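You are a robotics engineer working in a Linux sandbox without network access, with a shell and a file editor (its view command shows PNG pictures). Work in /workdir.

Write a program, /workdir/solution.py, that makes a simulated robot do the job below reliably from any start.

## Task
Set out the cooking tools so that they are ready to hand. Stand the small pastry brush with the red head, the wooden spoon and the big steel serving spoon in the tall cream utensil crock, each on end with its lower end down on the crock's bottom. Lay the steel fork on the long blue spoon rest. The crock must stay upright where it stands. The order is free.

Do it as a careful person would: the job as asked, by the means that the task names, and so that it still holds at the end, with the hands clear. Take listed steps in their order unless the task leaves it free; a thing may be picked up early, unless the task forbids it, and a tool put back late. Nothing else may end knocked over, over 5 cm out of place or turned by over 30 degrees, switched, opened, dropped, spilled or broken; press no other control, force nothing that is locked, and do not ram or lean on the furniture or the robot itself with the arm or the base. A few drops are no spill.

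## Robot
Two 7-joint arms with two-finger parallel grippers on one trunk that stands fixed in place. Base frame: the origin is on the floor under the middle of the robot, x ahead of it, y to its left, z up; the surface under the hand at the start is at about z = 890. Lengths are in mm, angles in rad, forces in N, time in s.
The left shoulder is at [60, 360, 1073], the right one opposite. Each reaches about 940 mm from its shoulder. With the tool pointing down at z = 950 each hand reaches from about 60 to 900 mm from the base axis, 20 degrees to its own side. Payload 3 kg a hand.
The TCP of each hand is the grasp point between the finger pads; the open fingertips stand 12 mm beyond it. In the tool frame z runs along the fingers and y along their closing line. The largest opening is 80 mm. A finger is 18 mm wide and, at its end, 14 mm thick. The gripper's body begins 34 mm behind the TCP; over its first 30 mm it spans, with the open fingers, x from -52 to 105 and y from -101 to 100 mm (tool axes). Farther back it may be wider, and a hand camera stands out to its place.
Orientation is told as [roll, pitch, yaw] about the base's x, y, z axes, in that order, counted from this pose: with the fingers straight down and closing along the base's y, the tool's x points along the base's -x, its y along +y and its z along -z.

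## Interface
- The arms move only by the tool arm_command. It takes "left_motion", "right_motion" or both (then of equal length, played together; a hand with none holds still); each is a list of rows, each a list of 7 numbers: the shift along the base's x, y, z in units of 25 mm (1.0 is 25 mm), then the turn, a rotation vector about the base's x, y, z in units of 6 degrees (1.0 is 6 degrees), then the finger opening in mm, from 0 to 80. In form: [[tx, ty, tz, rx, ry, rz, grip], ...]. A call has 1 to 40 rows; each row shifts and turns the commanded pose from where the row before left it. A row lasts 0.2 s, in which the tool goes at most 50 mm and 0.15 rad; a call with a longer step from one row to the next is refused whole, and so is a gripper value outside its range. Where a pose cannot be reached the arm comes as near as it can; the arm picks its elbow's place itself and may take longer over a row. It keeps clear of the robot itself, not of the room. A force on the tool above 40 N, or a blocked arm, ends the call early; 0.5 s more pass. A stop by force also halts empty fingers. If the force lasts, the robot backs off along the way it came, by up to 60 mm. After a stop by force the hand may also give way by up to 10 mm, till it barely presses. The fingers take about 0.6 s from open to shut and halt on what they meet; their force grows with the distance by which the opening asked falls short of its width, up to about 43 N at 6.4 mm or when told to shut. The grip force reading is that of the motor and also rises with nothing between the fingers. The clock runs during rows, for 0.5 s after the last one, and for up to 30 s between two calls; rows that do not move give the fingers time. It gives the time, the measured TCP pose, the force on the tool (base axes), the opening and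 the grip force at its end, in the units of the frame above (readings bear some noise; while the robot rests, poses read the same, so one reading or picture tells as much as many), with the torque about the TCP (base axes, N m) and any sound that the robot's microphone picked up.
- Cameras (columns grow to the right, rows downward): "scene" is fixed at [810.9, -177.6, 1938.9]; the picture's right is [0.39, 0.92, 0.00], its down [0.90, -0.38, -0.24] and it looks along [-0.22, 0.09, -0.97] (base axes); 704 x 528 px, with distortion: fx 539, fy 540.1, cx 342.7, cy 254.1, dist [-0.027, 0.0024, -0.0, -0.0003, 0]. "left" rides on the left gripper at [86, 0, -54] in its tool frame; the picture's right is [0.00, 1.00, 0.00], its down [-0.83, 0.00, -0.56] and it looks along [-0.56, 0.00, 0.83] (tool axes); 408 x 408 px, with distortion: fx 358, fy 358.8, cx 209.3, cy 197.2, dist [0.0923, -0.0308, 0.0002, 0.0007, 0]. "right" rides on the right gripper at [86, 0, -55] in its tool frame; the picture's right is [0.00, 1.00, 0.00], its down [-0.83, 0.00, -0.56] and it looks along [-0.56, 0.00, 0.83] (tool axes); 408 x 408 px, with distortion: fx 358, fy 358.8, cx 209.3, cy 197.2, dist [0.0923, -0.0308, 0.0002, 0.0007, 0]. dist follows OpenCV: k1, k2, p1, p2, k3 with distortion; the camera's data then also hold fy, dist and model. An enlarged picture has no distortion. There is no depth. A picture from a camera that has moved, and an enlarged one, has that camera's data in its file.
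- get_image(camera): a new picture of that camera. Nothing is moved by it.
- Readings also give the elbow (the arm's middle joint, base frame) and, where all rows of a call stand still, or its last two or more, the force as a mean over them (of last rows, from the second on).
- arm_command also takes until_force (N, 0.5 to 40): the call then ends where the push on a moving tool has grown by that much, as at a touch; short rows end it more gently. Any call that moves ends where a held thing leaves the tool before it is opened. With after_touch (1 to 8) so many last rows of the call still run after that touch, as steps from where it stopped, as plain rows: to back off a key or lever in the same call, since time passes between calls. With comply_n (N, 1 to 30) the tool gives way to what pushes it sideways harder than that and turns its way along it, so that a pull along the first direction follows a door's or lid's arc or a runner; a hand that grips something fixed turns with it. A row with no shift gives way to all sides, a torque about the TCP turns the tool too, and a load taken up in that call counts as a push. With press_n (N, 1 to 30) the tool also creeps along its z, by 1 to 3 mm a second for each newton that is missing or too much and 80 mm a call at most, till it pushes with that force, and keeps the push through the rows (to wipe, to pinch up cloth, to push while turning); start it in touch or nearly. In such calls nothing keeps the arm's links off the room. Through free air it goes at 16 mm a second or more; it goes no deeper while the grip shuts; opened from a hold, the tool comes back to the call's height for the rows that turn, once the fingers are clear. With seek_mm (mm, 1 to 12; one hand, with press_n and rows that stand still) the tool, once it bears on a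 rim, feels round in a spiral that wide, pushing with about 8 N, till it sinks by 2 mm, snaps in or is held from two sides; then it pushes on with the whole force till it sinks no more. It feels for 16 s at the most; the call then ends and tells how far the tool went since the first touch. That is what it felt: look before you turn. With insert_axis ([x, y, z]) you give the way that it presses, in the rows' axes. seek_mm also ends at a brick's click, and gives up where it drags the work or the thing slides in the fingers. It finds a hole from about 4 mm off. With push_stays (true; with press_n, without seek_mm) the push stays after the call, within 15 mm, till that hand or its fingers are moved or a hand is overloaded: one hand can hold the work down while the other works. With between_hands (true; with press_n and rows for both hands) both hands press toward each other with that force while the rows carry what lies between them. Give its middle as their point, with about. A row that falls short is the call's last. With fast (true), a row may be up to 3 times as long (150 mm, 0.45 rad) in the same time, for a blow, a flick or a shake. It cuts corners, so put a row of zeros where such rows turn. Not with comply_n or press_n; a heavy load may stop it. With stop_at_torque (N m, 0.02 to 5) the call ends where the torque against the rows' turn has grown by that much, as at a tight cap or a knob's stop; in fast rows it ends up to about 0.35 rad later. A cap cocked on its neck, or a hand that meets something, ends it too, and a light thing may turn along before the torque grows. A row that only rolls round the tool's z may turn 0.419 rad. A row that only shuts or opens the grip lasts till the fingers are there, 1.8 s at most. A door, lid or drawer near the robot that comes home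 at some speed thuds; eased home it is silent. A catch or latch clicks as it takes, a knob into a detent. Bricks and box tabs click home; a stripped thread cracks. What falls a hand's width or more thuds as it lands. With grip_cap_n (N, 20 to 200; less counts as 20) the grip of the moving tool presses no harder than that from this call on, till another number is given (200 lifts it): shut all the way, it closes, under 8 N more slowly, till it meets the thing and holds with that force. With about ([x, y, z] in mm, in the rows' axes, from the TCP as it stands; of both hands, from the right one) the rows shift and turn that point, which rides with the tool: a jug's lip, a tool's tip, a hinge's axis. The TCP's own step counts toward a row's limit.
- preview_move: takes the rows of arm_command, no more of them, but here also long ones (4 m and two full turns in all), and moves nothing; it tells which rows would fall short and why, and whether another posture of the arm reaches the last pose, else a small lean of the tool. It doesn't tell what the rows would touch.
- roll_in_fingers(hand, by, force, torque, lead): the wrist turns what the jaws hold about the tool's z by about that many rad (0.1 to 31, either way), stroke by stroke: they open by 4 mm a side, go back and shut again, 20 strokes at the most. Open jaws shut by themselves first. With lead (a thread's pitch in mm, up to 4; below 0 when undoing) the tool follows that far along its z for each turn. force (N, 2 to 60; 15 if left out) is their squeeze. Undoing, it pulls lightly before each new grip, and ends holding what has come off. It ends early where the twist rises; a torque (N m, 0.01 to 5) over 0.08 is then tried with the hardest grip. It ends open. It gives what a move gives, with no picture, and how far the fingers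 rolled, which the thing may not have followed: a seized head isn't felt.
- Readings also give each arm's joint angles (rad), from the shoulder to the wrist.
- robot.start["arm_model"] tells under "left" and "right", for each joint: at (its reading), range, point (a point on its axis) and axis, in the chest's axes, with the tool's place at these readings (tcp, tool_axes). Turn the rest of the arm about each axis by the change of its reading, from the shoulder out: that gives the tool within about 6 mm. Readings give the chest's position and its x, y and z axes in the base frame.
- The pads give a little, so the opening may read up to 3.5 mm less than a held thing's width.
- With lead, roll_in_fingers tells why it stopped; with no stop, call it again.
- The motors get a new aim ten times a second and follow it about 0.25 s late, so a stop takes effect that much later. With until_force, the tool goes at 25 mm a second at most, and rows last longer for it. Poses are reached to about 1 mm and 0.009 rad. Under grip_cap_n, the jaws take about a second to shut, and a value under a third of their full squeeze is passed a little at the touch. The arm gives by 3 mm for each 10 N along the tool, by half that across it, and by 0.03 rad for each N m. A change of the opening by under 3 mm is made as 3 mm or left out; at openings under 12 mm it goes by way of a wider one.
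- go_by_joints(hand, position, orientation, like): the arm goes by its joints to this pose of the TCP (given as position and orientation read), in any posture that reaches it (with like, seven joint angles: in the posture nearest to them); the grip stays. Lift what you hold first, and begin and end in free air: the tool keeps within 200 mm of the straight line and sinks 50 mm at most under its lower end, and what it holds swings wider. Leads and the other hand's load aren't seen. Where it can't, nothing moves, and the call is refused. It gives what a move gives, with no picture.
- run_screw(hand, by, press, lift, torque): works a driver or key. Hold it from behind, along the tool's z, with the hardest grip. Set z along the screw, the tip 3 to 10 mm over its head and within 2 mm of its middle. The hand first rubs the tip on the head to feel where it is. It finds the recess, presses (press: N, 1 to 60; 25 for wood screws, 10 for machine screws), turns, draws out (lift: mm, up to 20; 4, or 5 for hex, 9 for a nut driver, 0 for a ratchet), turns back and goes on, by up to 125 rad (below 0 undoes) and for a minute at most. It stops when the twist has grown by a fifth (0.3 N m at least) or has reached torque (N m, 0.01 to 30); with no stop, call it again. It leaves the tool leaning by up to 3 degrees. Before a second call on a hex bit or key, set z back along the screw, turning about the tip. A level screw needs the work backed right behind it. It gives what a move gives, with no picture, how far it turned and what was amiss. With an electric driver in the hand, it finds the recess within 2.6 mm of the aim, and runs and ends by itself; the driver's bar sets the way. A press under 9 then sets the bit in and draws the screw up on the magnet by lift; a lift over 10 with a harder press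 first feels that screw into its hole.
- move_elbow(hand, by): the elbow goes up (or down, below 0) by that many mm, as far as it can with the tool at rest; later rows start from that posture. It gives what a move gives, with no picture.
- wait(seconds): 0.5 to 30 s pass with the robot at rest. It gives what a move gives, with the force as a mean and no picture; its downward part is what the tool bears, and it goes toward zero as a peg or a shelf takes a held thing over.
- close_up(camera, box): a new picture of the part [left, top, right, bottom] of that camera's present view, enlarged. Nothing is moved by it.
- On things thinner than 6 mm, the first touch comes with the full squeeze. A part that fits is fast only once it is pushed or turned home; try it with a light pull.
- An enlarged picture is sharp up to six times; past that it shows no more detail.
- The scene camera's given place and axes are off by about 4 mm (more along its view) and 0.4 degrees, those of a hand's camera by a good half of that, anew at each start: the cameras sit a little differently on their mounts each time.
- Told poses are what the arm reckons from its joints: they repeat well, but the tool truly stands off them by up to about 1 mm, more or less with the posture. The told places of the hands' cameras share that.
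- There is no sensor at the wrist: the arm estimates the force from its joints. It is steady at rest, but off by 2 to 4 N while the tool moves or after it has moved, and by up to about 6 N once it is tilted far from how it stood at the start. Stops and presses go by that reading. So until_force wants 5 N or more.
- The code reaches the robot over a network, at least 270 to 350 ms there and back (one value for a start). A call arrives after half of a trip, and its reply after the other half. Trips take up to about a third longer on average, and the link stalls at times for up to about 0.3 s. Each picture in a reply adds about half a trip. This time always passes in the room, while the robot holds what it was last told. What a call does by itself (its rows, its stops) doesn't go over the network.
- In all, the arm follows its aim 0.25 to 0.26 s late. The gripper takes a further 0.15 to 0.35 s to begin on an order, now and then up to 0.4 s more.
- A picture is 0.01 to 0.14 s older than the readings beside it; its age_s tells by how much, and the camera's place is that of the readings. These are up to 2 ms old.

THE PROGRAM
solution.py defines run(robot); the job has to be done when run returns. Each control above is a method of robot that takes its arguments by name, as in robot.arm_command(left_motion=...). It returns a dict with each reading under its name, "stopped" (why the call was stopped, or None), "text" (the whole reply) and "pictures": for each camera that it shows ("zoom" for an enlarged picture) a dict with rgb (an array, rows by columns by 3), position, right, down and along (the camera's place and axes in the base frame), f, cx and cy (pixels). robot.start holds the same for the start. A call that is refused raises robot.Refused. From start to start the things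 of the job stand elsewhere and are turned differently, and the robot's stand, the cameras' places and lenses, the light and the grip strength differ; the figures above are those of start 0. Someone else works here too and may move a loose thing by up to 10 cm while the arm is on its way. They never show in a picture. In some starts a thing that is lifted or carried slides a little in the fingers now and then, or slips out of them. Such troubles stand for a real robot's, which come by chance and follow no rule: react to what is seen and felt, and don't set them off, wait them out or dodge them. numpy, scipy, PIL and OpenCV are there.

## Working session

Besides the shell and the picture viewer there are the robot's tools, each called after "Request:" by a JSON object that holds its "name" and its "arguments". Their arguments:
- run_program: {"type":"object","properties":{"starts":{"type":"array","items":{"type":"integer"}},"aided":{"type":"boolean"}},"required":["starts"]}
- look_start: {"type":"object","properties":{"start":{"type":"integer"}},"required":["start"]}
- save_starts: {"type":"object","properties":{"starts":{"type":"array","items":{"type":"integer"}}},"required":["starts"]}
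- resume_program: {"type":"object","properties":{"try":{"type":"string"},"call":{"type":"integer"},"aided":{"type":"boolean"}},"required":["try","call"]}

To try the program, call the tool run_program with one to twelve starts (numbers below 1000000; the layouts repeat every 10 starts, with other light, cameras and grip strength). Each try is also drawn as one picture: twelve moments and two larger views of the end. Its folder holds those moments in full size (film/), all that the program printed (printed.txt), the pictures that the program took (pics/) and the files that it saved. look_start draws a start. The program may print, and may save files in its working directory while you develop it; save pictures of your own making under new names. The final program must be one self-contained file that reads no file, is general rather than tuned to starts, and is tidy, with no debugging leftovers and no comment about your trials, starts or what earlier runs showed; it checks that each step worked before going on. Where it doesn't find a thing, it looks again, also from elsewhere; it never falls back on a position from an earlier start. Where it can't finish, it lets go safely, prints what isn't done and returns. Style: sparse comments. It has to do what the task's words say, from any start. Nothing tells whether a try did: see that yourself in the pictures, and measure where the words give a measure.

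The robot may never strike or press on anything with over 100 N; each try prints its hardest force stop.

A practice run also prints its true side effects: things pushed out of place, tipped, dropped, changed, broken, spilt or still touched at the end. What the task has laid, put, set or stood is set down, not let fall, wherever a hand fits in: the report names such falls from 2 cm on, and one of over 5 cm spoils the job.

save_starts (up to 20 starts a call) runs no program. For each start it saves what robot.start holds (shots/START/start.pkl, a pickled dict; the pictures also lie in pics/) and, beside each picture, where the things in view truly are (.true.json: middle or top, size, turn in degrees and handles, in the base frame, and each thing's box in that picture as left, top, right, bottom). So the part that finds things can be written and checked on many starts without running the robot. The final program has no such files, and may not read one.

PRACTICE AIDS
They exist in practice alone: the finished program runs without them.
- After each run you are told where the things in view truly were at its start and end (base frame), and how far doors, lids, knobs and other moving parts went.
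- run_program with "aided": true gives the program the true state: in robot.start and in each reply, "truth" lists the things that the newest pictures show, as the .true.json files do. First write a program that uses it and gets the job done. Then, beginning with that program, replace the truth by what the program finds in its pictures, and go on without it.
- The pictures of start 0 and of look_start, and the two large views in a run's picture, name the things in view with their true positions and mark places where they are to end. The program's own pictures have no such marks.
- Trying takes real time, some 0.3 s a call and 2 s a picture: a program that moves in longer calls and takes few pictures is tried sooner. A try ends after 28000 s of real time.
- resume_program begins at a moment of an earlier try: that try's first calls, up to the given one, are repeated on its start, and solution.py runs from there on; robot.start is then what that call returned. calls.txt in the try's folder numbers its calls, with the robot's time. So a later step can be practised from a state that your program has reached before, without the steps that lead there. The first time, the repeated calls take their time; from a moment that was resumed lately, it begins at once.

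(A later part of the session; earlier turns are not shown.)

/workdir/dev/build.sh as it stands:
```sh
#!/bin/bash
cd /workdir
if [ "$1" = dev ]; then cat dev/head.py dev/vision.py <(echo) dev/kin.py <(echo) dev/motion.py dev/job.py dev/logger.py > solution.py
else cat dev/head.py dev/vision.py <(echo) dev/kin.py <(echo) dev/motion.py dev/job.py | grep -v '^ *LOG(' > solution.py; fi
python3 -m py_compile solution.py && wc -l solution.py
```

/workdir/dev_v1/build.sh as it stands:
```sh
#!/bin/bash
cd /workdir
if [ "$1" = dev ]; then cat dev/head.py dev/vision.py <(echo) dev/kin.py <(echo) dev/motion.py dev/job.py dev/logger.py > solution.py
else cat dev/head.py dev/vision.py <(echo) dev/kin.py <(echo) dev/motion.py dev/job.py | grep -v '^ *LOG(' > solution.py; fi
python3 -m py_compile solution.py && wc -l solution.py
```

```bash
cd /workdir && head -c 29000 dev/job.py
```

```text
ORDER = (FORK, BRUSH, WOODEN, SERVING)
# Where each thing is gripped: (distance from the handle's end, the end that the camera faces, cost).
GRIPS = {BRUSH: [(186, 0, 0), (18, 208, 6)], WOODEN: [(183, 0, 0)], SERVING: [(172, 0, 0)],
         FORK: [(103, 0, 0), (103, 196, .2), (88, 0, .5), (88, 196, .6)]}
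SHIFTING_GRIPS = {BRUSH: (100, 40, 186), WOODEN: (170, 110, 50), SERVING: (165, 115, 70), FORK: (100, 60)}
SLOTS = {BRUSH: 0, WOODEN: 24, SERVING: -24}
SURE = {CROCK: .42, REST: .5, BRUSH: .45, WOODEN: .6, SERVING: .55, FORK: .55}
SURE_STANDING = {BRUSH: .45, WOODEN: .45, SERVING: .3}
PIVOT_LIMIT = {BRUSH: 11, WOODEN: 11, SERVING: 19}
AREA = np.array([260., -480.]), np.array([1010., 660.])
REST_FLOOR = 11.


def grasp_of(shape, s, end, tilt, cost):
    """The tool's pose in the thing's frame: camera toward that end, fingers leaning toward it by tilt."""
    point = shape.spine(s)
    R = turn(UP, 0 if end < s else 180) @ turn([0, 1, 0], tilt) @ DOWNWARD
    lowest = 9 * abs(R[2, 0]) - 12 * R[2, 2]
    p = point - R[:, 2] * (6 if shape.name == FORK else 2.5)
    p[2] = max(p[2], lowest + (1.5 if point[2] > 4.5 else .3))
    load = body(shape)
    load[:, :3] = (load[:, :3] - p) @ R
    return SimpleNamespace(name=shape.name, shape=shape, s=s, end=end, p=p, R=R, point=point, foot=shape.spine(end), load=load,
                           lowest=lowest, width=2 * shape.half_width(s), cost=cost, key=(shape.name, s, end, tilt))


def holding(grasp, p, R):
    """The tool's pose that puts the held thing at p, R."""
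    return p + R @ grasp.p, R @ grasp.R


def raised(pose, by):
    return pose[0] + UP * by, pose[1]


def spheres_of(thing):
    return placed(body(thing.shape), thing.p, turn(UP, thing.yaw))[0]


def apart(a, b):
    return np.linalg.norm((a.p - b.p)[:2])


class Room:
    """What is known to be where, and the ways and poses that keep clear of it."""

    def __init__(self, arms):
        self.arms = arms
        self.things, self.standing, self.homes, self.failures = {}, {}, {}, []

    def other(self, arm):
        return self.arms[arm is self.arms[0]]

    def lying(self, *ignored):
        return np.vstack([np.zeros((0, 4))] + [spheres_of(t) for n, t in self.things.items() if n not in (CROCK, *ignored)])

    def contents(self):
        return np.vstack([np.zeros((0, 4)), *self.standing.values()])

    def crock_gap(self, spheres, hollow=False):
        if CROCK not in self.things:
            return np.full(len(spheres), 999.)
        d = spheres[..., :3] - self.things[CROCK].p
        r = np.hypot(d[..., 0], d[..., 1])
        sideways = np.maximum(r - CROCK_OUTER, CROCK_INNER - 2 - r) if hollow else r - CROCK_OUTER
        upward = d[..., 2] - CROCK_HEIGHT
        outside = np.hypot(np.maximum(sideways, 0), np.maximum(upward, 0)) + np.minimum(np.maximum(sideways, upward), 0)
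        return (outside - spheres[..., 3]).min(1)

    def clearance(self, arm, q):
        """How far the travelling arm and its load stay from the crock, the clutter and the robot."""
        p, R = arm.chain.forward(q)[:2]
        other = self.other(arm)
        links, tool = arm.links(q), placed(np.vstack([HAND, fingers(30 if arm.grasp else 80)]), p, R)
        gaps = [(tool[..., 2] - tool[..., 3]).min(1) - COUNTER - 50]
        if arm.grasp:
            load = placed(arm.grasp.load, p, R)
            own = np.linalg.norm(load[:, :, None, :3] - links[:, None, :6, :3], axis=3).min((1, 2)) - 75
            gaps += [load[..., 2].min(1) - COUNTER - 25, own]
            tool = np.concatenate([tool, load], 1)
        whole = np.concatenate([tool, links[:, 3:]], 1)
        parked = np.vstack([other.links(other.joints())[0], placed(HAND[::4] + [0, 0, 0, 25], *other.pose())[0]])
        from_base = np.linalg.norm(tool[..., :2] - arm.shoulder[:2], axis=2).min(1)
        gaps += [self.crock_gap(whole), gap(whole, self.contents()), gap(whole, parked),
                 1050 - whole[..., 0].max(1), from_base - 110, tool[..., 0].min(1) - 120]
        return np.min(gaps, 0)

    def low_gap(self, pose, opening, *ignored):
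        """Room around a hand that comes down to this pose at the counter."""
        p, R = zip(*(raised(pose, h) for h in (0, 45, 90)))
        hand, tips = placed(HAND, p, R), placed(fingers(opening), p, R)
        both = np.concatenate([hand, tips], 1)
        return min(self.crock_gap(both).min() - 4, gap(both, self.contents()).min() - 8, gap(tips, self.lying(*ignored)).min() + 5,
                   3 * ((hand[..., 2] - hand[..., 3]).min() - COUNTER - 22), 1060 - hand[..., 0].max())

    def route(self, arm, start, goal):
        ends = self.clearance(arm, np.array([start, goal]))

        def free(a, b):
            q = np.linspace(a, b, int(np.abs(b - a).max() / .06) + 2)
            away = np.linalg.norm(q[:, None] - [start, goal], axis=2)
            return (self.clearance(arm, q) >= np.minimum(35, (ends - 4 + 40 * away).min(1))).all()
        if free(start, goal):
            return [goal]
        between = np.linspace(start, goal, 5)
        p, R = arm.chain.forward(between)[:2]
        for up, back in sorted(product((0, 70, 150, 250), (0, 70, 150, -80)), key=lambda v: v[0] + abs(v[1]))[1:]:
            q, ok = arm.chain.solve(p + UP * up - back * unit((p - arm.shoulder) * [1, 1, 0]), R, between, 40)
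            nodes, paths = [start, *q[ok], goal], {0: []}
            for j in range(1, len(nodes)):
                i = next((i for i in paths if free(nodes[i], nodes[j])), None)
                if i is not None:
                    paths[j] = paths[i] + [nodes[j]]
            if len(nodes) - 1 in paths:
                return paths[len(nodes) - 1]
        raise Setback(f'no free way for the {arm.side} arm')

    def viewpoints(self, arm, target, R, seed):
        """Postures from which the hand's camera sees the target, with the tool turned much like R, the best first."""
        across = np.cross(UP, unit((target - arm.shoulder) * [1, 1, 0]))
        options = []
        for lean, aside, distance in product((0, 15, 30, -15), (105, -105) if arm.grasp else (0, 65, -65), (300, 350)):
            turned = turn(across, -lean) @ R
            cost = abs(lean) / 30 + abs(aside) / 100 + abs(distance - (350 if arm.grasp else 300)) / 60
            options.append((cost + 4 * max(0, .65 + (turned @ CAMERA_ALONG)[2]),
                            target - turned @ (CAMERA_AT + CAMERA_ALONG * distance + [0, aside, 0]), turned))
        cost, p, turned = map(np.array, zip(*options))
        q, ok = arm.chain.solve(p, turned, seed)
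        ok &= self.clearance(arm, q) > 15
        return q[ok][np.argsort((cost + .5 * np.linalg.norm(q - seed, axis=1))[ok])]

    def feasible(self, arm, options):
        """Of options that each hold poses and a cost, those that the arm can go through, the best first."""
        if not options:
            return []
        q, good, postures = None, np.ones(len(options), bool), []
        for i in range(len(options[0].poses)):
            q, ok = arm.chain.solve([o.poses[i][0] for o in options], [o.poses[i][1] for o in options], q, 30 if i else 70)
            good &= ok & (self.crock_gap(arm.links(q)) > 10) & (gap(arm.links(q), self.contents()) > 10)
            postures.append(q)
        postures = np.stack(postures, 1)
        slack = np.minimum(postures - arm.chain.low, arm.chain.high - postures)
        strain = (np.clip(.45 - slack, 0, None).sum(2) * 4 + np.clip(1.1 - postures[..., 3], 0, None) * 3
                  + np.abs(postures[..., 2]) * .5).max(1)
        kept = [SimpleNamespace(**{**vars(o), 'cost': o.cost + s}, arm=arm, posture=q[-1])
                for o, q, s, g in zip(options, postures, strain, good) if g]
        return sorted(kept, key=lambda o: o.cost)

    def counter_options(self, grasp, places):
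        options = []
        for p, yaw in places:
            pose = holding(grasp, p, turn(UP, yaw))
            room = self.low_gap(pose, grasp.width + 22, grasp.name)
            if room >= 6:
                cost = grasp.cost + max(0, 18 - room) / 12
                options.append(SimpleNamespace(grasp=grasp, goal=None, poses=[pose, raised(pose, 90)], cost=cost))
        return options

    def rest_options(self, grasp):
        rest, options = self.things[REST], []
        for reverse, skew, roll in product((0, 180), (0, -7, 7), (0, -10, 10, -20, 20)):
            R = turn(UP, rest.yaw + reverse + skew) @ turn([1, 0, 0], roll) @ turn([0, 1, 0], -3 if reverse else 3)
            pose = holding(grasp, rest.p + UP * (REST_FLOOR + 13) - R @ UP * 10, R)
            room = self.low_gap(pose, 20, FORK, REST)
            if room >= 6:
                cost = reverse / 60 + abs(skew) / 7 + abs(roll) / 14 + max(0, 18 - room) / 12
                options.append(SimpleNamespace(grasp=grasp, goal=REST, poses=[pose, raised(pose, 70)], cost=cost))
        return options

    def crock_options(self, grasp, arm):
        """Ways in for a tool, which is to lean away from the hand so that it settles on the far rim."""
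        floor, contents = self.things[CROCK].p + UP * CROCK_FLOOR, self.contents()
        own = frame(grasp.point - grasp.foot, UP)
        hand = np.vstack([HAND, fingers(grasp.width + 14)])
        slot, options = SLOTS[grasp.name], []
        sides = (slot, slot * 1.35, slot * .5, -slot) if slot else (0, 24, -24)
        for azimuth, lean, side in product((-30, -15, 0, 15, 30), (22, 16, 10, 5), sides):
            ahead, aside = level(azimuth), level(azimuth + 90)

            def pose_at(back, up, tilt):
                R = frame(UP + ahead * np.tan(np.radians(tilt)), -ahead) @ own.T
                return holding(grasp, floor - back * ahead + side * aside + UP * up - R @ grasp.foot, R)
            back = 30 if abs(side) < 30 else 22
            poses = [pose_at(back, 0, lean), pose_at(back, 15, lean * .9), pose_at(22 - lean, 175, lean * .3)]
            swept = placed(hand, *zip(*poses))
            room, crowd = self.crock_gap(swept, hollow=True).min(), gap(swept, contents).min()
            if room >= 4 and crowd > -22:
                crossing = gap(placed(grasp.load, *zip(*poses[:2])), contents).min()
                cost = (abs(azimuth) / 30 + abs(azimuth - heading(floor - arm.shoulder)) / 60 + (22 - lean) / 12 + abs(side - slot) / 12
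                        + max(0, 12 - room) / 6 + max(0, -crowd) / 15 + max(0, 4 - crossing) / 5)
                options.append(SimpleNamespace(grasp=grasp, goal=CROCK, poses=poses, ahead=ahead, side=side, lean=lean, cost=cost))
        return options

    def goal_options(self, grasp, arm):
        return self.rest_options(grasp) if grasp.name == FORK else self.crock_options(grasp, arm)

    def shift_options(self, grasp, arm):
        """Places where tools lay at the start and which are free now."""
        thing, options = self.things[grasp.name], []
        for name, home in self.homes.items():
            places = [(home.p, yaw) for yaw in (home.yaw, home.yaw + 180) if apart(home, thing) > 40 or abs(wrap(yaw - thing.yaw)) > 90]
            if places and gap(placed(body(grasp.shape), home.p, turn(UP, home.yaw)), self.lying(grasp.name))[0] > 10:
                for option in self.counter_options(grasp, places):
                    option.cost += 2 * (name != grasp.name) + (apart(home, thing) < 40)
                    options.append(option)
        return options

    def plan(self, name, present):
        """The best pick and put that bring a thing to its goal, else to a place from which that may work."""
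        thing = self.things[name]
        tilts = ((0, 0), (15, .1), (28, .3), (-12, .6)) if name == FORK else ((30, 0), (20, .4), (10, .9), (0, 1.5))
        direct = [grasp_of(thing.shape, s, end, tilt, a + b) for (s, end, a), (tilt, b) in product(GRIPS[name], tilts)]
        shifting = [grasp_of(thing.shape, s, end, tilt, i + abs(tilt) / 20) for (i, s), end, tilt
                    in product(enumerate(SHIFTING_GRIPS[name]), (0, thing.shape.length), (0, 25, -12))]
        for grasps, put_options in ((direct, self.goal_options), (shifting, self.shift_options)):
            plans = []
            for arm in self.arms:
                picks = self.feasible(arm, [o for grasp in grasps for o in self.counter_options(grasp, [(thing.p, thing.yaw)])])
                puts = self.feasible(arm, [o for pick in picks for o in put_options(pick.grasp, arm)])
                for pick in picks:
                    put = next((o for o in puts if o.grasp is pick.grasp), None)
                    if put:
                        cost = pick.cost + put.cost + .15 * np.linalg.norm(pick.posture - put.posture)
                        plans.append((cost + .7 * self.failures.count((arm, pick.grasp.key)) - (arm is present), pick, put))
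            if plans:
                return min(plans, key=lambda plan: plan[0])[1:]
        raise Setback('neither hand can get at it')


class Job(Room):
    def __init__(self, robot):
        readings = dict(robot.start)
        super().__init__([Arm(robot, side, readings) for side in ('left', 'right')])
        self.robot = robot
        self.done, self.dropped, self.lost, self.placings = set(), set(), set(), {}
        self.scene_error = np.zeros(3)

    # Moving

    def travel(self, arm, goal):
        at = arm.joints()
        ahead = self.route(arm, at, goal) if np.abs(goal - at).max() > .03 else []
        while ahead:
            p = arm.chain.forward(np.linspace(at, ahead[0], 11))[0]
            bulge = np.linalg.norm(p - np.linspace(p[0], p[-1], 11), axis=1).max()
            if bulge > 130 or min(p[0, 2], p[-1, 2]) - p[:, 2].min() > 30:
                ahead.insert(0, (at + ahead[0]) / 2)
                continue
            at = ahead.pop(0)
            arrived = arm.swing(at)
            self.check_hold(arm)
            if not arrived:
                raise Setback(f'the {arm.side} arm was stopped on its way')

    def park(self, *arms):
        for arm in arms:
            self.travel(arm, arm.rest_posture)

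    def check_hold(self, arm):
        if arm.grasp and not arm.holds():
            self.dropped.add(arm.grasp.name)
            arm.grasp = None
            raise Setback('it slipped out of the fingers')

    # Looking

    def scene_view(self, low, high, height):
        camera = self.robot.start['pictures']['scene']
        points = grid(np.arange(low[0], high[0] + 1, 20), np.arange(low[1], high[1] + 1, 20), [height])
        full = np.array(camera['rgb'].shape[1::-1])
        uv = np.clip(project(camera, points), 0, full)
        size = full / max(1, np.linalg.norm(camera['position'] - points.mean(0)) / camera['f'] / TopView.SCALE / 1.06)
        first, last = uv.min(0), uv.max(0)
        count = np.ceil((last - first - 8) / (size - 8)).astype(int)
        starts = [np.linspace(a, b - s, n) if n > 1 else [(a + b - s) / 2] for a, b, s, n in zip(first, last, size, count)]
        tiles = []
        for corner in np.clip(grid(*starts), 0, full - size):
            if ((uv >= corner) & (uv <= corner + size)).all(1).sum() > 8:
                box = [int(v) for v in (*corner, *(corner + size))]
                tile = self.robot.close_up(camera='scene', box=box)['pictures']['zoom']
                tiles.append({**tile, 'position': tile['position'] - self.scene_error})
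        return TopView(tiles, low - 100, high + 140, height)

    def best(self, view, name, low, high, base=COUNTER):
        shapes = [SHAPES[name]] + ([Shape(name, face_down=True)] if name in self.dropped and name in FACE_DOWN else [])
        taken = self.lying(name, REST)
        for thing in sorted((t for shape in shapes for t in view.find(shape, base, low, high)), key=lambda t: -t.score):
            if thing.score < SURE[name]:
                return None
            if name in (CROCK, REST) or np.median(gap(spheres_of(thing)[:, None] * [1, 1, 1, 0], taken)) > 2:
                return thing

    def on_rest(self, fork):
        if fork is None or REST not in self.things:
            return False
        rest = self.things[REST]
        along, across, _ = (fork.p - rest.p) @ turn(UP, rest.yaw)
        return abs(along) < 25 and abs(across) < 14 and abs(np.sin(np.radians(fork.yaw - rest.yaw))) < .25

    def survey(self):
        """Find everything with the scene camera; a tool that is seen lying about is not done."""
        self.park(*self.arms)
        view = self.scene_view(*AREA, COUNTER + 8)
        for name in ORDER:
            self.things.pop(name, None)
        for name in SHAPES:
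            thing, known = None, self.things.get(name)
            if name == FORK and name in self.done:
                thing = self.best(view, name, self.things[REST].p - 40, self.things[REST].p + 40, COUNTER + REST_FLOOR)
            thing = thing or self.best(view, name, *AREA)
            LOG('survey', name, thing and (thing.p, thing.yaw, thing.score))
            if thing and not (known and apart(thing, known) < 20):
                self.things[name] = thing
                if not (name == FORK and self.on_rest(thing)):
                    self.done.discard(name)

    def seen_from_above(self, name):
        p = self.things[name].p
        return self.best(self.scene_view(p - 110, p + 110, COUNTER + CROCK_HEIGHT), name, p - 110, p + 110)

    def views(self, arm, target, R=None, seed=None):
        """Pictures of a spot by the hand's camera, from one viewpoint and then from another."""
        self.park(self.other(arm))
        R = turn(UP, heading(target - arm.shoulder)) @ DOWNWARD if R is None else R
        postures = self.viewpoints(arm, target, R, arm.rest_posture if seed is None else seed)
        for _ in range(2):
            if len(postures):
                self.travel(arm, postures[0])
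                yield arm.picture()
                postures = postures[np.linalg.norm(postures - postures[0], axis=1) > .25]

    def nearer_arm(self, target):
        return min(self.arms, key=lambda arm: np.linalg.norm(arm.shoulder - target))

    def sight(self, picture, name, p, reach=120, base=COUNTER):
        view = TopView([picture], p - reach - 140, p + reach + 140, base + (CROCK_HEIGHT if name == CROCK else 8))
        thing = self.best(view, name, p - reach, p + reach, base)
        LOG('sight', name, thing and (thing.p - p, thing.yaw, thing.score, thing.shape is not SHAPES[name]))
        return thing

    def locate(self, arm, name, R=None, seed=None):
        """Measure a thing's place with the hand's camera."""
        p = self.things[name].p
        for picture in self.views(arm, p + UP * (CROCK_HEIGHT if name == CROCK else 8), R, seed):
            thing = self.sight(picture, name, p)
            if thing:
                self.things[name] = thing
                return thing
        raise Setback(f'the {name} is not where it was')

    def search(self, name):
        """Go over the counter with the hands' cameras for a thing that the scene camera does not show."""
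        spots = grid((480, 760), (-260, 0, 260, 500), [COUNTER])
        for spot in spots[np.argsort(np.abs(spots[:, 1]), kind='stable')]:
            for picture in self.views(self.nearer_arm(spot), spot):
                thing = self.sight(picture, name, spot, 220)
                if thing:
                    self.things[name] = thing
                    return
                break
        self.lost.add(name)
        raise Setback(f'the {name} is nowhere to be seen')

    def fix_goals(self):
        """Measure the crock and the rest from close by; the crock also tells how far the scene camera is off."""
        for name in (CROCK, REST):
            if name not in self.things:
                self.search(name)
            rough = self.things[name].p
            error = rough - self.locate(self.nearer_arm(rough), name).p
            if name == CROCK and np.linalg.norm(error) < 25:
                self.scene_error += error
                for other in set(self.things) - {CROCK}:
                    self.things[other].p -= error

    def check_fork(self, arm, R=None, seed=None):
        for picture in self.views(arm, self.things[REST].p + UP * 8, R, seed):
            self.things[REST] = self.sight(picture, REST, self.things[REST].p, 20) or self.things[REST]
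            fork = self.sight(picture, FORK, self.things[REST].p, 50, COUNTER + REST_FLOOR)
            if self.on_rest(fork):
                self.things[FORK] = fork
                self.done.add(FORK)
                return

    def check_crock(self, arm, name):
        """Look into the crock for this tool, and see how the others stand now."""
        crock = self.things[CROCK].p
        facing = np.clip(heading(crock - arm.shoulder), -15, 15)
        R = turn(UP, facing) @ turn([0, 1, 0], -2) @ DOWNWARD
        for picture in self.views(arm, crock + UP * CROCK_HEIGHT, R, arm.joints()):
            self.things[CROCK] = self.sight(picture, CROCK, crock, 40) or self.things[CROCK]
            view = View(picture, picture['rgb'], picture['free'] > 0)
            for tool in {name, *self.standing}:
                end, ahead, side = self.placings.get(tool, (0, level(0), SLOTS[tool]))
                fit = view.standing(tool, end, self.things[CROCK].p, ahead, side)
                LOG('standing', tool, fit.score, fit.p)
                if fit.score > SURE_STANDING[tool]:
                    self.standing[tool] = placed(body(SHAPES[tool]), fit.p, fit.R)[0]
                    self.done.add(tool)
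            if name in self.done:
                return

    def still_there(self, arm, name, lengthwise=()):
        """The thing as the hand's camera sees it from just above, unless it has been moved."""
        thing = self.things[name]
        view = TopView([arm.picture()], thing.p - 220, thing.p + 220, COUNTER + 8)
        near, *others = (view.refine(thing.shape, COUNTER, *(thing.p + d * level(thing.yaw))[:2], thing.yaw) for d in (0, *lengthwise))
        LOG('near', name, (near.p - thing.p) @ turn(UP, thing.yaw), wrap(near.yaw - thing.yaw), near.fit, max([0] + [o.fit for o in others]))
        if near.fit > .38 and all(other.fit < near.fit + .03 for other in others):
            return near

    # Working

    def approach(self, name):
        arm = None
        for _ in range(3):
            pick, put = self.plan(name, arm)
            if pick.arm is arm:
                break
            arm = pick.arm
            self.locate(arm, name, pick.poses[0][1], pick.posture)
        LOG('plan', name, arm.side, *pick.grasp.key[1:], pick.cost, put.cost, put.goal)
        return pick, put

    def pick_up(self, pick):
        arm, grasp, thing = pick.arm, pick.grasp, self.things[pick.grasp.name]
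        self.travel(arm, pick.posture)
        arm.opening = grasp.width + 22
        try:
            if not arm.glide(raised(pick.poses[0], 35), step=5, touch=7):
                raise Setback('the hand met something')
            near = self.still_there(arm, grasp.name, [k * d for k in (-1, 1) for d in range(24, 110, 16)])
            if not near:
                raise Setback('it has been moved')
            along = level(near.yaw)
            pose = holding(grasp, near.p + along * ((thing.p - near.p) @ along), turn(UP, near.yaw))
            if not (arm.glide(raised(pose, 14), step=4, touch=6) and arm.glide(pose, step=2, touch=6)):
                base = arm.pose()[0][2] - grasp.lowest
                LOG('touch', base)
                if base > COUNTER + 25:
                    raise Setback('the fingers met something')
                arm.shift(UP * (base + grasp.p[2] + .5 - arm.aim[0][2]))
            arm.grip(0)
            LOG('width', arm.width(), grasp.width)
            if not max(1.5, grasp.width - 5) < arm.width() < grasp.width + 4:
                arm.grip(min(80, max(arm.width(), grasp.width) + 22))
                raise Setback('the fingers missed it')
            arm.grasp, arm.origin = grasp, pick
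            del self.things[grasp.name]
            self.standing.pop(grasp.name, None)
            LOG(arm.picture() and 'pic')
        finally:
            arm.glide(raised(arm.aim, 20), pick.poses[1], step=15)
        self.check_hold(arm)

    def set_down(self, arm, place):
        if arm.glide(raised(place.poses[0], 15), step=5, touch=6):
            arm.glide(raised(place.poses[0], .5), step=2, touch=5)
        LOG('laid', arm.pose()[0][2] - place.poses[0][0][2])
        arm.grasp = None
        arm.grip(max(13, arm.width() + 8))
        arm.glide(raised(arm.aim, 12), place.poses[1], step=12)
        arm.grip(80)

    def lay_on_rest(self, arm, put):
        for _ in range(3):
            self.travel(arm, put.posture)
            arm.glide(raised(put.poses[0], 35), step=5, touch=6)
            if not arm.holds() or self.still_there(arm, REST):
                self.set_down(arm, put)
                self.check_fork(arm, put.poses[0][1], put.posture)
                return
            arm.glide(put.poses[1], step=15)
            self.locate(arm, REST, put.poses[0][1], put.posture)
            options = self.feasible(arm, self.rest_options(put.grasp))
            if not options:
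                break
            put = options[0]
        raise Setback('no way onto the rest')

    def insert(self, arm, put):
        """Lower the held tool till it stands on the crock's bottom; if it does not get there, draw it out again."""
        bottom, above, entry = put.poses
        self.travel(arm, put.posture)
        pivot = pivot_in_hand(arm.picture(), *arm.pose(), put.grasp)
        LOG('put', put.ahead, put.side, put.lean, put.cost, 'pivot', pivot)
        if abs(pivot) > PIVOT_LIMIT[put.grasp.name]:
            raise Setback('it has swung in the fingers')
        if arm.glide(above, step=5, touch=5):
            arm.glide(raised(bottom, -14), step=2.5, touch=5)
        height = arm.pose()[0][2] - bottom[0][2]
        LOG('stood', height)
        if not arm.holds():
            return True
        if height < 13:
            crock = self.seen_from_above(CROCK)
            LOG('crock', crock and (crock.p - self.things[CROCK].p, crock.score))
            if crock is None or apart(crock, self.things[CROCK]) < 20:
                arm.shift(UP)
                return True
        arm.glide(entry, step=12)
        self.check_hold(arm)
        return False

    def stand_in_crock(self, arm, put):
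        grasp, blocked = put.grasp, []
        crock = self.seen_from_above(CROCK)
        LOG('crock', crock and (crock.p - self.things[CROCK].p, crock.score))
        unsure = crock is None or apart(crock, self.things[CROCK]) > 8
        while unsure or not self.insert(arm, put):
            if not unsure:
                blocked.append(put.side)
            self.locate(arm, CROCK, seed=put.posture)
            options = [o for o in self.feasible(arm, self.crock_options(grasp, arm)) if o.side not in blocked]
            if not options:
                raise Setback('no way into the crock')
            put, unsure = options[0], False
        arm.grasp = None
        arm.grip(grasp.width + 16)
        p, R = arm.aim
        arm.glide((p - put.ahead * 25 + UP * 5, R), (p - put.ahead * 110 + UP * 60, R), step=12)
        arm.grip(80)
        self.placings[grasp.name] = grasp.end, put.ahead, put.side
        foot = put.poses[0][0] + put.poses[0][1] @ grasp.R.T @ (grasp.foot - grasp.p)
        R = frame(UP + put.ahead * .6, -put.ahead) @ frame(grasp.point - grasp.foot, UP).T
        self.standing[grasp.name] = placed(body(grasp.shape), foot - R @ grasp.foot, R)[0]
        self.check_crock(arm, grasp.name)

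    def move(self, name):
        goal = REST if name == FORK else CROCK
        if goal not in self.things:
            self.search(goal)
        if name not in self.things or self.on_rest(self.things[name]):
            arm = self.nearer_arm(self.things[goal].p)
            self.check_fork(arm) if name == FORK else self.check_crock(arm, name)
            if name in self.done:
                return
        if name not in self.things:
            self.search(name)
        pick, put = self.approach(name)
        self.failures.append((pick.arm, pick.grasp.key))
        self.pick_up(pick)
        if put.goal is None:
            self.travel(pick.arm, put.posture)
            self.set_down(pick.arm, put)
        else:
            (self.lay_on_rest if name == FORK else self.stand_in_crock)(pick.arm, put)

    def let_go(self):
        """Put back what a hand still holds."""
        for arm in self.arms:
            if arm.holds():
                try:
                    self.travel(arm, arm.origin.posture)
                except Setback:
                    if arm.holds():
                        arm.glide(raised(arm.aim, 60), raised(arm.origin.poses[1], 120), arm.origin.poses[1], touch=10)
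            if arm.holds():
                self.set_down(arm, arm.origin)
            arm.grasp = None
            if arm.opening < 80:
                arm.grip(80)

    def attempt(self, step, *arguments):
        try:
            step(*arguments)
        except (Setback, self.robot.
```

```bash
cd /workdir && tail -n 55 dev/job.py && cat dev/logger.py dev/sum.py dev/load.py dev/sheet.py dev/t2.py && ls runs && nproc
```

```text
            self.search(name)
        pick, put = self.approach(name)
        self.failures.append((pick.arm, pick.grasp.key))
        self.pick_up(pick)
        if put.goal is None:
            self.travel(pick.arm, put.posture)
            self.set_down(pick.arm, put)
        else:
            (self.lay_on_rest if name == FORK else self.stand_in_crock)(pick.arm, put)

    def let_go(self):
        """Put back what a hand still holds."""
        for arm in self.arms:
            if arm.holds():
                try:
                    self.travel(arm, arm.origin.posture)
                except Setback:
                    if arm.holds():
                        arm.glide(raised(arm.aim, 60), raised(arm.origin.poses[1], 120), arm.origin.poses[1], touch=10)
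            if arm.holds():
                self.set_down(arm, arm.origin)
            arm.grasp = None
            if arm.opening < 80:
                arm.grip(80)

    def attempt(self, step, *arguments):
        try:
            step(*arguments)
        except (Setback, self.robot.Refused) as setback:
            print(*arguments, f'- {setback}' if arguments else setback)
            LOG('SETBACK', *arguments, setback)

    def work(self):
        self.attempt(self.survey)
        for arm in self.arms:
            arm.calibrate()
        self.attempt(self.fix_goals)
        self.homes = {name: self.things[name] for name in ORDER if name in self.things}
        for tries in (4, 3):
            for name, _ in product(ORDER, range(tries)):
                if name not in self.done and not self.lost & {name, REST if name == FORK else CROCK}:
                    self.attempt(self.move, name)
                    if name not in self.done:
                        self.attempt(self.let_go)
                        self.attempt(self.survey)
            self.attempt(self.survey)
            if self.done >= set(ORDER):
                break
        return [name for name in ORDER if name not in self.done]


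def run(robot):
    left = Job(robot).work()
    if left:
        print('Not done:', ', '.join(left))

import pickle as _pickle, time as _time
_log = open('log.txt', 'w')
def _fmt(a):
    if isinstance(a, (tuple, list)): return '(' + ' '.join(_fmt(x) for x in a) + ')'
    if isinstance(a, np.ndarray): return np.array2string(a, precision=2 if np.abs(a).max(initial=0) < 7 else 1, suppress_small=True, max_line_width=300).replace('\n', '')
    if isinstance(a, (float, np.floating)): return f'{a:.2f}'
    return str(a)
def LOG(*a):
    _log.write('## ' + ' '.join(_fmt(x) for x in a) + '\n'); _log.flush()
_NAMES = (BRUSH, WOODEN, SERVING, FORK, REST, 'utensil crock', 'crock')
class _Spy:
    def __init__(s, robot):
        s._r, s.start, s.Refused, s.n, s.state, s.known, s.pics = robot, robot.start, robot.Refused, 0, dict(robot.start), {}, []
    def __getattr__(s, name):
        def call(**k):
            s.n += 1
            try: r = getattr(s._r, name)(**k)
            except s.Refused as e:
                _log.write(f'{s.n} {name} REFUSED {e}\n'); raise
            s.state.update(r); line = f'{s.n} {name}'
            h = k.get('hand') or ('left' if 'left_motion' in k else 'right' if 'right_motion' in k else None)
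            if h and name != 'preview_move':
                line += f" {h[0]} t={r['clock']} p={r[h+'_position']} w={r[h+'_grip_width']} F={r[h+'_wrist_force']}"
                if 'like' in k: line += f" dq={np.abs(np.array(k['like'])-r[h+'_joint angles']).max():.2f}"
                extra = [l for l in r['text'].split('\n') if not l.startswith(('left_', 'right_', 'chest', 'clock', 'left joints', 'right joints', 'stops so'))]
                if extra or r['stopped']: line += ' !! ' + ' | '.join(extra).replace('the force on the tool changed by as much as was asked; the commanded pose now lies on the row', 'TOUCH#').split('#')[0][:170]
            elif name == 'preview_move': line += ' ' + r['text'][:150]
            else: line += ' ' + str(k.get('camera', ''))
            for t in r.get('truth', []):
                if t['name'] not in _NAMES: continue
                c = np.array(t.get('centre') or t['top']); key = (*c, t['yaw'])
                old = s.known.get(t['name']); s.known[t['name']] = key
                inhand = False
                for hh in ('left', 'right'):
                    p = np.array(s.state[hh + '_position']); R = Rot.from_euler('xyz', s.state[hh + '_orientation']).as_matrix() @ DOWNWARD
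                    if 'handles' in t and 1 < s.state[hh + '_grip_width'] < 45 and s.state[hh + '_gripper_force'] > 10 and np.linalg.norm(c - p) < 130 and hh == h and abs(((c - p) @ R)[1]) < 12:
                        line += f"\n      held {t['name']} c={_fmt((c-p)@R)} h={_fmt((t['handles'][0]-p)@R)} foot={t['foot_top_z'][0]}"; inhand = True
                if not inhand and old is not None and np.abs(np.subtract(old, key)).max() > 1.5:
                    line += f"\n      moved {t['name']} c={c.tolist()} yaw={t['yaw']} tilt={t.get('tilt')} z={t.get('foot_top_z')} h={t.get('handles')}"
            for cam, pic in r.get('pictures', {}).items():
                s.pics.append(dict(call=s.n, cam=cam, asked=k.get('camera'), pic={a: b for a, b in pic.items() if a != 'rgb'}, truth=r.get('truth'),
                                   state={a: b for a, b in s.state.items() if a.startswith(('left_', 'right_'))}))
                _pickle.dump(s.pics, open('pics.pkl', 'wb'))
            _log.write(line + '\n'); _log.flush()
            return r
        return call
_run = run
def run(robot):
    t = _time.time()
    _run(_Spy(robot))
    LOG('real time', _time.time() - t, 'cpu', _time.process_time())
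import sys,re,numpy as np
for d in sys.argv[1:]:
    print('==',d); last={}; call=''
    for l in open(d+'/log.txt'):
        l=l.rstrip()
        if l[0].isdigit(): call=l
        m=re.match(r'\s+held (.*) c=\[(.*?)\] h=\[(.*?)\]',l)
        if m:
            n=m[1]; v=np.array((m[2]+' '+m[3]).split(),float)
            if n in last and np.abs(v-last[n]).max()>2.6: print('  slide',n[:5],'call',call.split()[0],call.split()[1][:6],np.round(last[n]).astype(int),'->',np.round(v).astype(int),re.search(r'w=\S+',call)[0]); last[n]=v
            last.setdefault(n,v)
        if l.startswith('## plan'): last={}
        if 'SETBACK' in l or 'real time' in l or ('!!' in l and 'TOUCH' not in l) or 'REFUSED' in l or (l.startswith('## sight') and 'None' in l): print('  ',l[:200])
        m=re.match(r'\s+moved (.*?) c=\[(.*?)\]',l)
        if m and (m[1] in('crock','spoon rest','utensil crock') or float(m[2].split(',')[2])<905): print('  ',call.split()[0],l.strip()[:90])
import pickle,glob,json,sys,time
exec(''.join(open(f'/workdir/dev/{f}.py').read()+'\n' for f in ('head','vision','kin','motion','job')))
LOG=lambda *a:None
np.set_printoptions(precision=1,suppress=True,linewidth=200)
def pics(d):
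    P=pickle.load(open(f'{d}/pics.pkl','rb')); F=[f for f in sorted(glob.glob(f'{d}/pics/*.png'),key=lambda f:int(f.split('/')[-1].split('_')[0])) if '/000_' not in f]
    assert len(P)==len(F),(len(P),len(F))
    for p,f in zip(P,F):
        p['file']=f; p['n']=int(f.split('/')[-1].split('_')[0]); p['pic']['rgb']=np.ascontiguousarray(cv2.imread(f)[...,::-1])
    return {p['n']:p for p in P}
def truth(p,name):
    return next((t for t in p['truth'] or [] if t['name']==name),None)
def fake_arm(p,load=None):
    a=Arm.__new__(Arm); a.side=p['cam']; a.readings=p['state']; a.load=load
    a.robot=SimpleNamespace(get_image=lambda camera:{'pictures':{camera:p['pic']}}); return a
CR={0:(770,40),1:(884,-9),2:(877,-11),3:(807,45),4:(808,18),5:(770,90),6:(720,-10),7:(837,-53),8:(825,-43),9:(790,95)}
import sys,cv2,numpy as np,glob
d=sys.argv[1]; names=sys.argv[3:]; cols=int(sys.argv[2]); ims=[]
for n in names:
    f=glob.glob(f'{d}/pics/{int(n):03d}_*.png')[0]; im=cv2.imread(f); h,w=im.shape[:2]; im=cv2.resize(im,(408,int(h*408/w)),interpolation=cv2.INTER_AREA); im=cv2.copyMakeBorder(im,0,408-im.shape[0],0,0,0)
    cv2.putText(im,n,(4,16),0,.5,(0,255,255),1); ims.append(im)
while len(ims)%cols: ims.append(ims[0]*0)
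cv2.imwrite('/tmp/sheet.png',np.vstack([np.hstack(ims[i:i+cols]) for i in range(0,len(ims),cols)]))
exec(open('dev/load.py').read())
def make(s):
    st=pickle.load(open(f'shots/{s}/start.pkl','rb')); job=Job(SimpleNamespace(start=st))
    for a in job.arms:
        a.readings[a.side+'_joint angles']=a.rest_posture; p,R=a.chain.forward(a.rest_posture)[:2]
        a.readings[a.side+'_position']=p[0]; a.readings[a.side+'_orientation']=Rot.from_matrix(R[0]@DOWNWARD).as_euler('xyz')
    for t in json.load(open(f'shots/{s}/pics/000_scene.true.json'))['things']:
        if t['name'] in OUTLINES: job.things[t['name']]=SimpleNamespace(shape=SHAPES[t['name']],p=np.array([*t['centre'][:2],890.]),yaw=t['yaw'])
    job.things[CROCK]=SimpleNamespace(p=np.array([*CR[s%10],890.]),yaw=0)
    job.homes={n:job.things[n] for n in ORDER}
    return job
def predict(job,put):
    grasp=put.grasp; foot = put.poses[0][0] + put.poses[0][1] @ grasp.R.T @ (grasp.foot - grasp.p)
    R = frame(UP + put.ahead * .6, -put.ahead) @ frame(grasp.point - grasp.foot, UP).T
    job.standing[grasp.name] = placed(body(grasp.shape), foot - R @ grasp.foot, R)[0]
if __name__=='__main__':
  for s in range(10):
    job=make(s); o=f'{s}'; t0=time.time()
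    for n in ORDER:
        try: a,b=job.plan(n,None)
        except Setback: o+=f' | {n} NONE'; continue
        o+=f' | {n[:4]} {a.arm.side[0]} {a.grasp.key[1:]} {a.cost:.1f} {b.cost:.1f}'+(f' az{heading(b.ahead):.0f} s{b.side:.0f} l{b.lean}' if b.goal==CROCK else ' SHIFT' if b.goal is None else '')
        del job.things[n]
        if b.goal==CROCK: predict(job,b)
    print(o,f'{time.time()-t0:.1f}s')
002_start0
003_start0
004_start0
005_start0
005_start1
005_start11
005_start14
005_start2
005_start3
005_start4
005_start5
005_start6
005_start7
005_start8
005_start9
006_start0
007_start1
007_start2
007_start3
007_start4
007_start5
007_start6
007_start7
007_start8
007_start9
2
```

```bash
cd /workdir && dev/build.sh dev && mkdir -p dev_v2 && cp dev/{head,vision,kin,motion,job,logger}.py dev_v2/
```

```text
1216 solution.py
```

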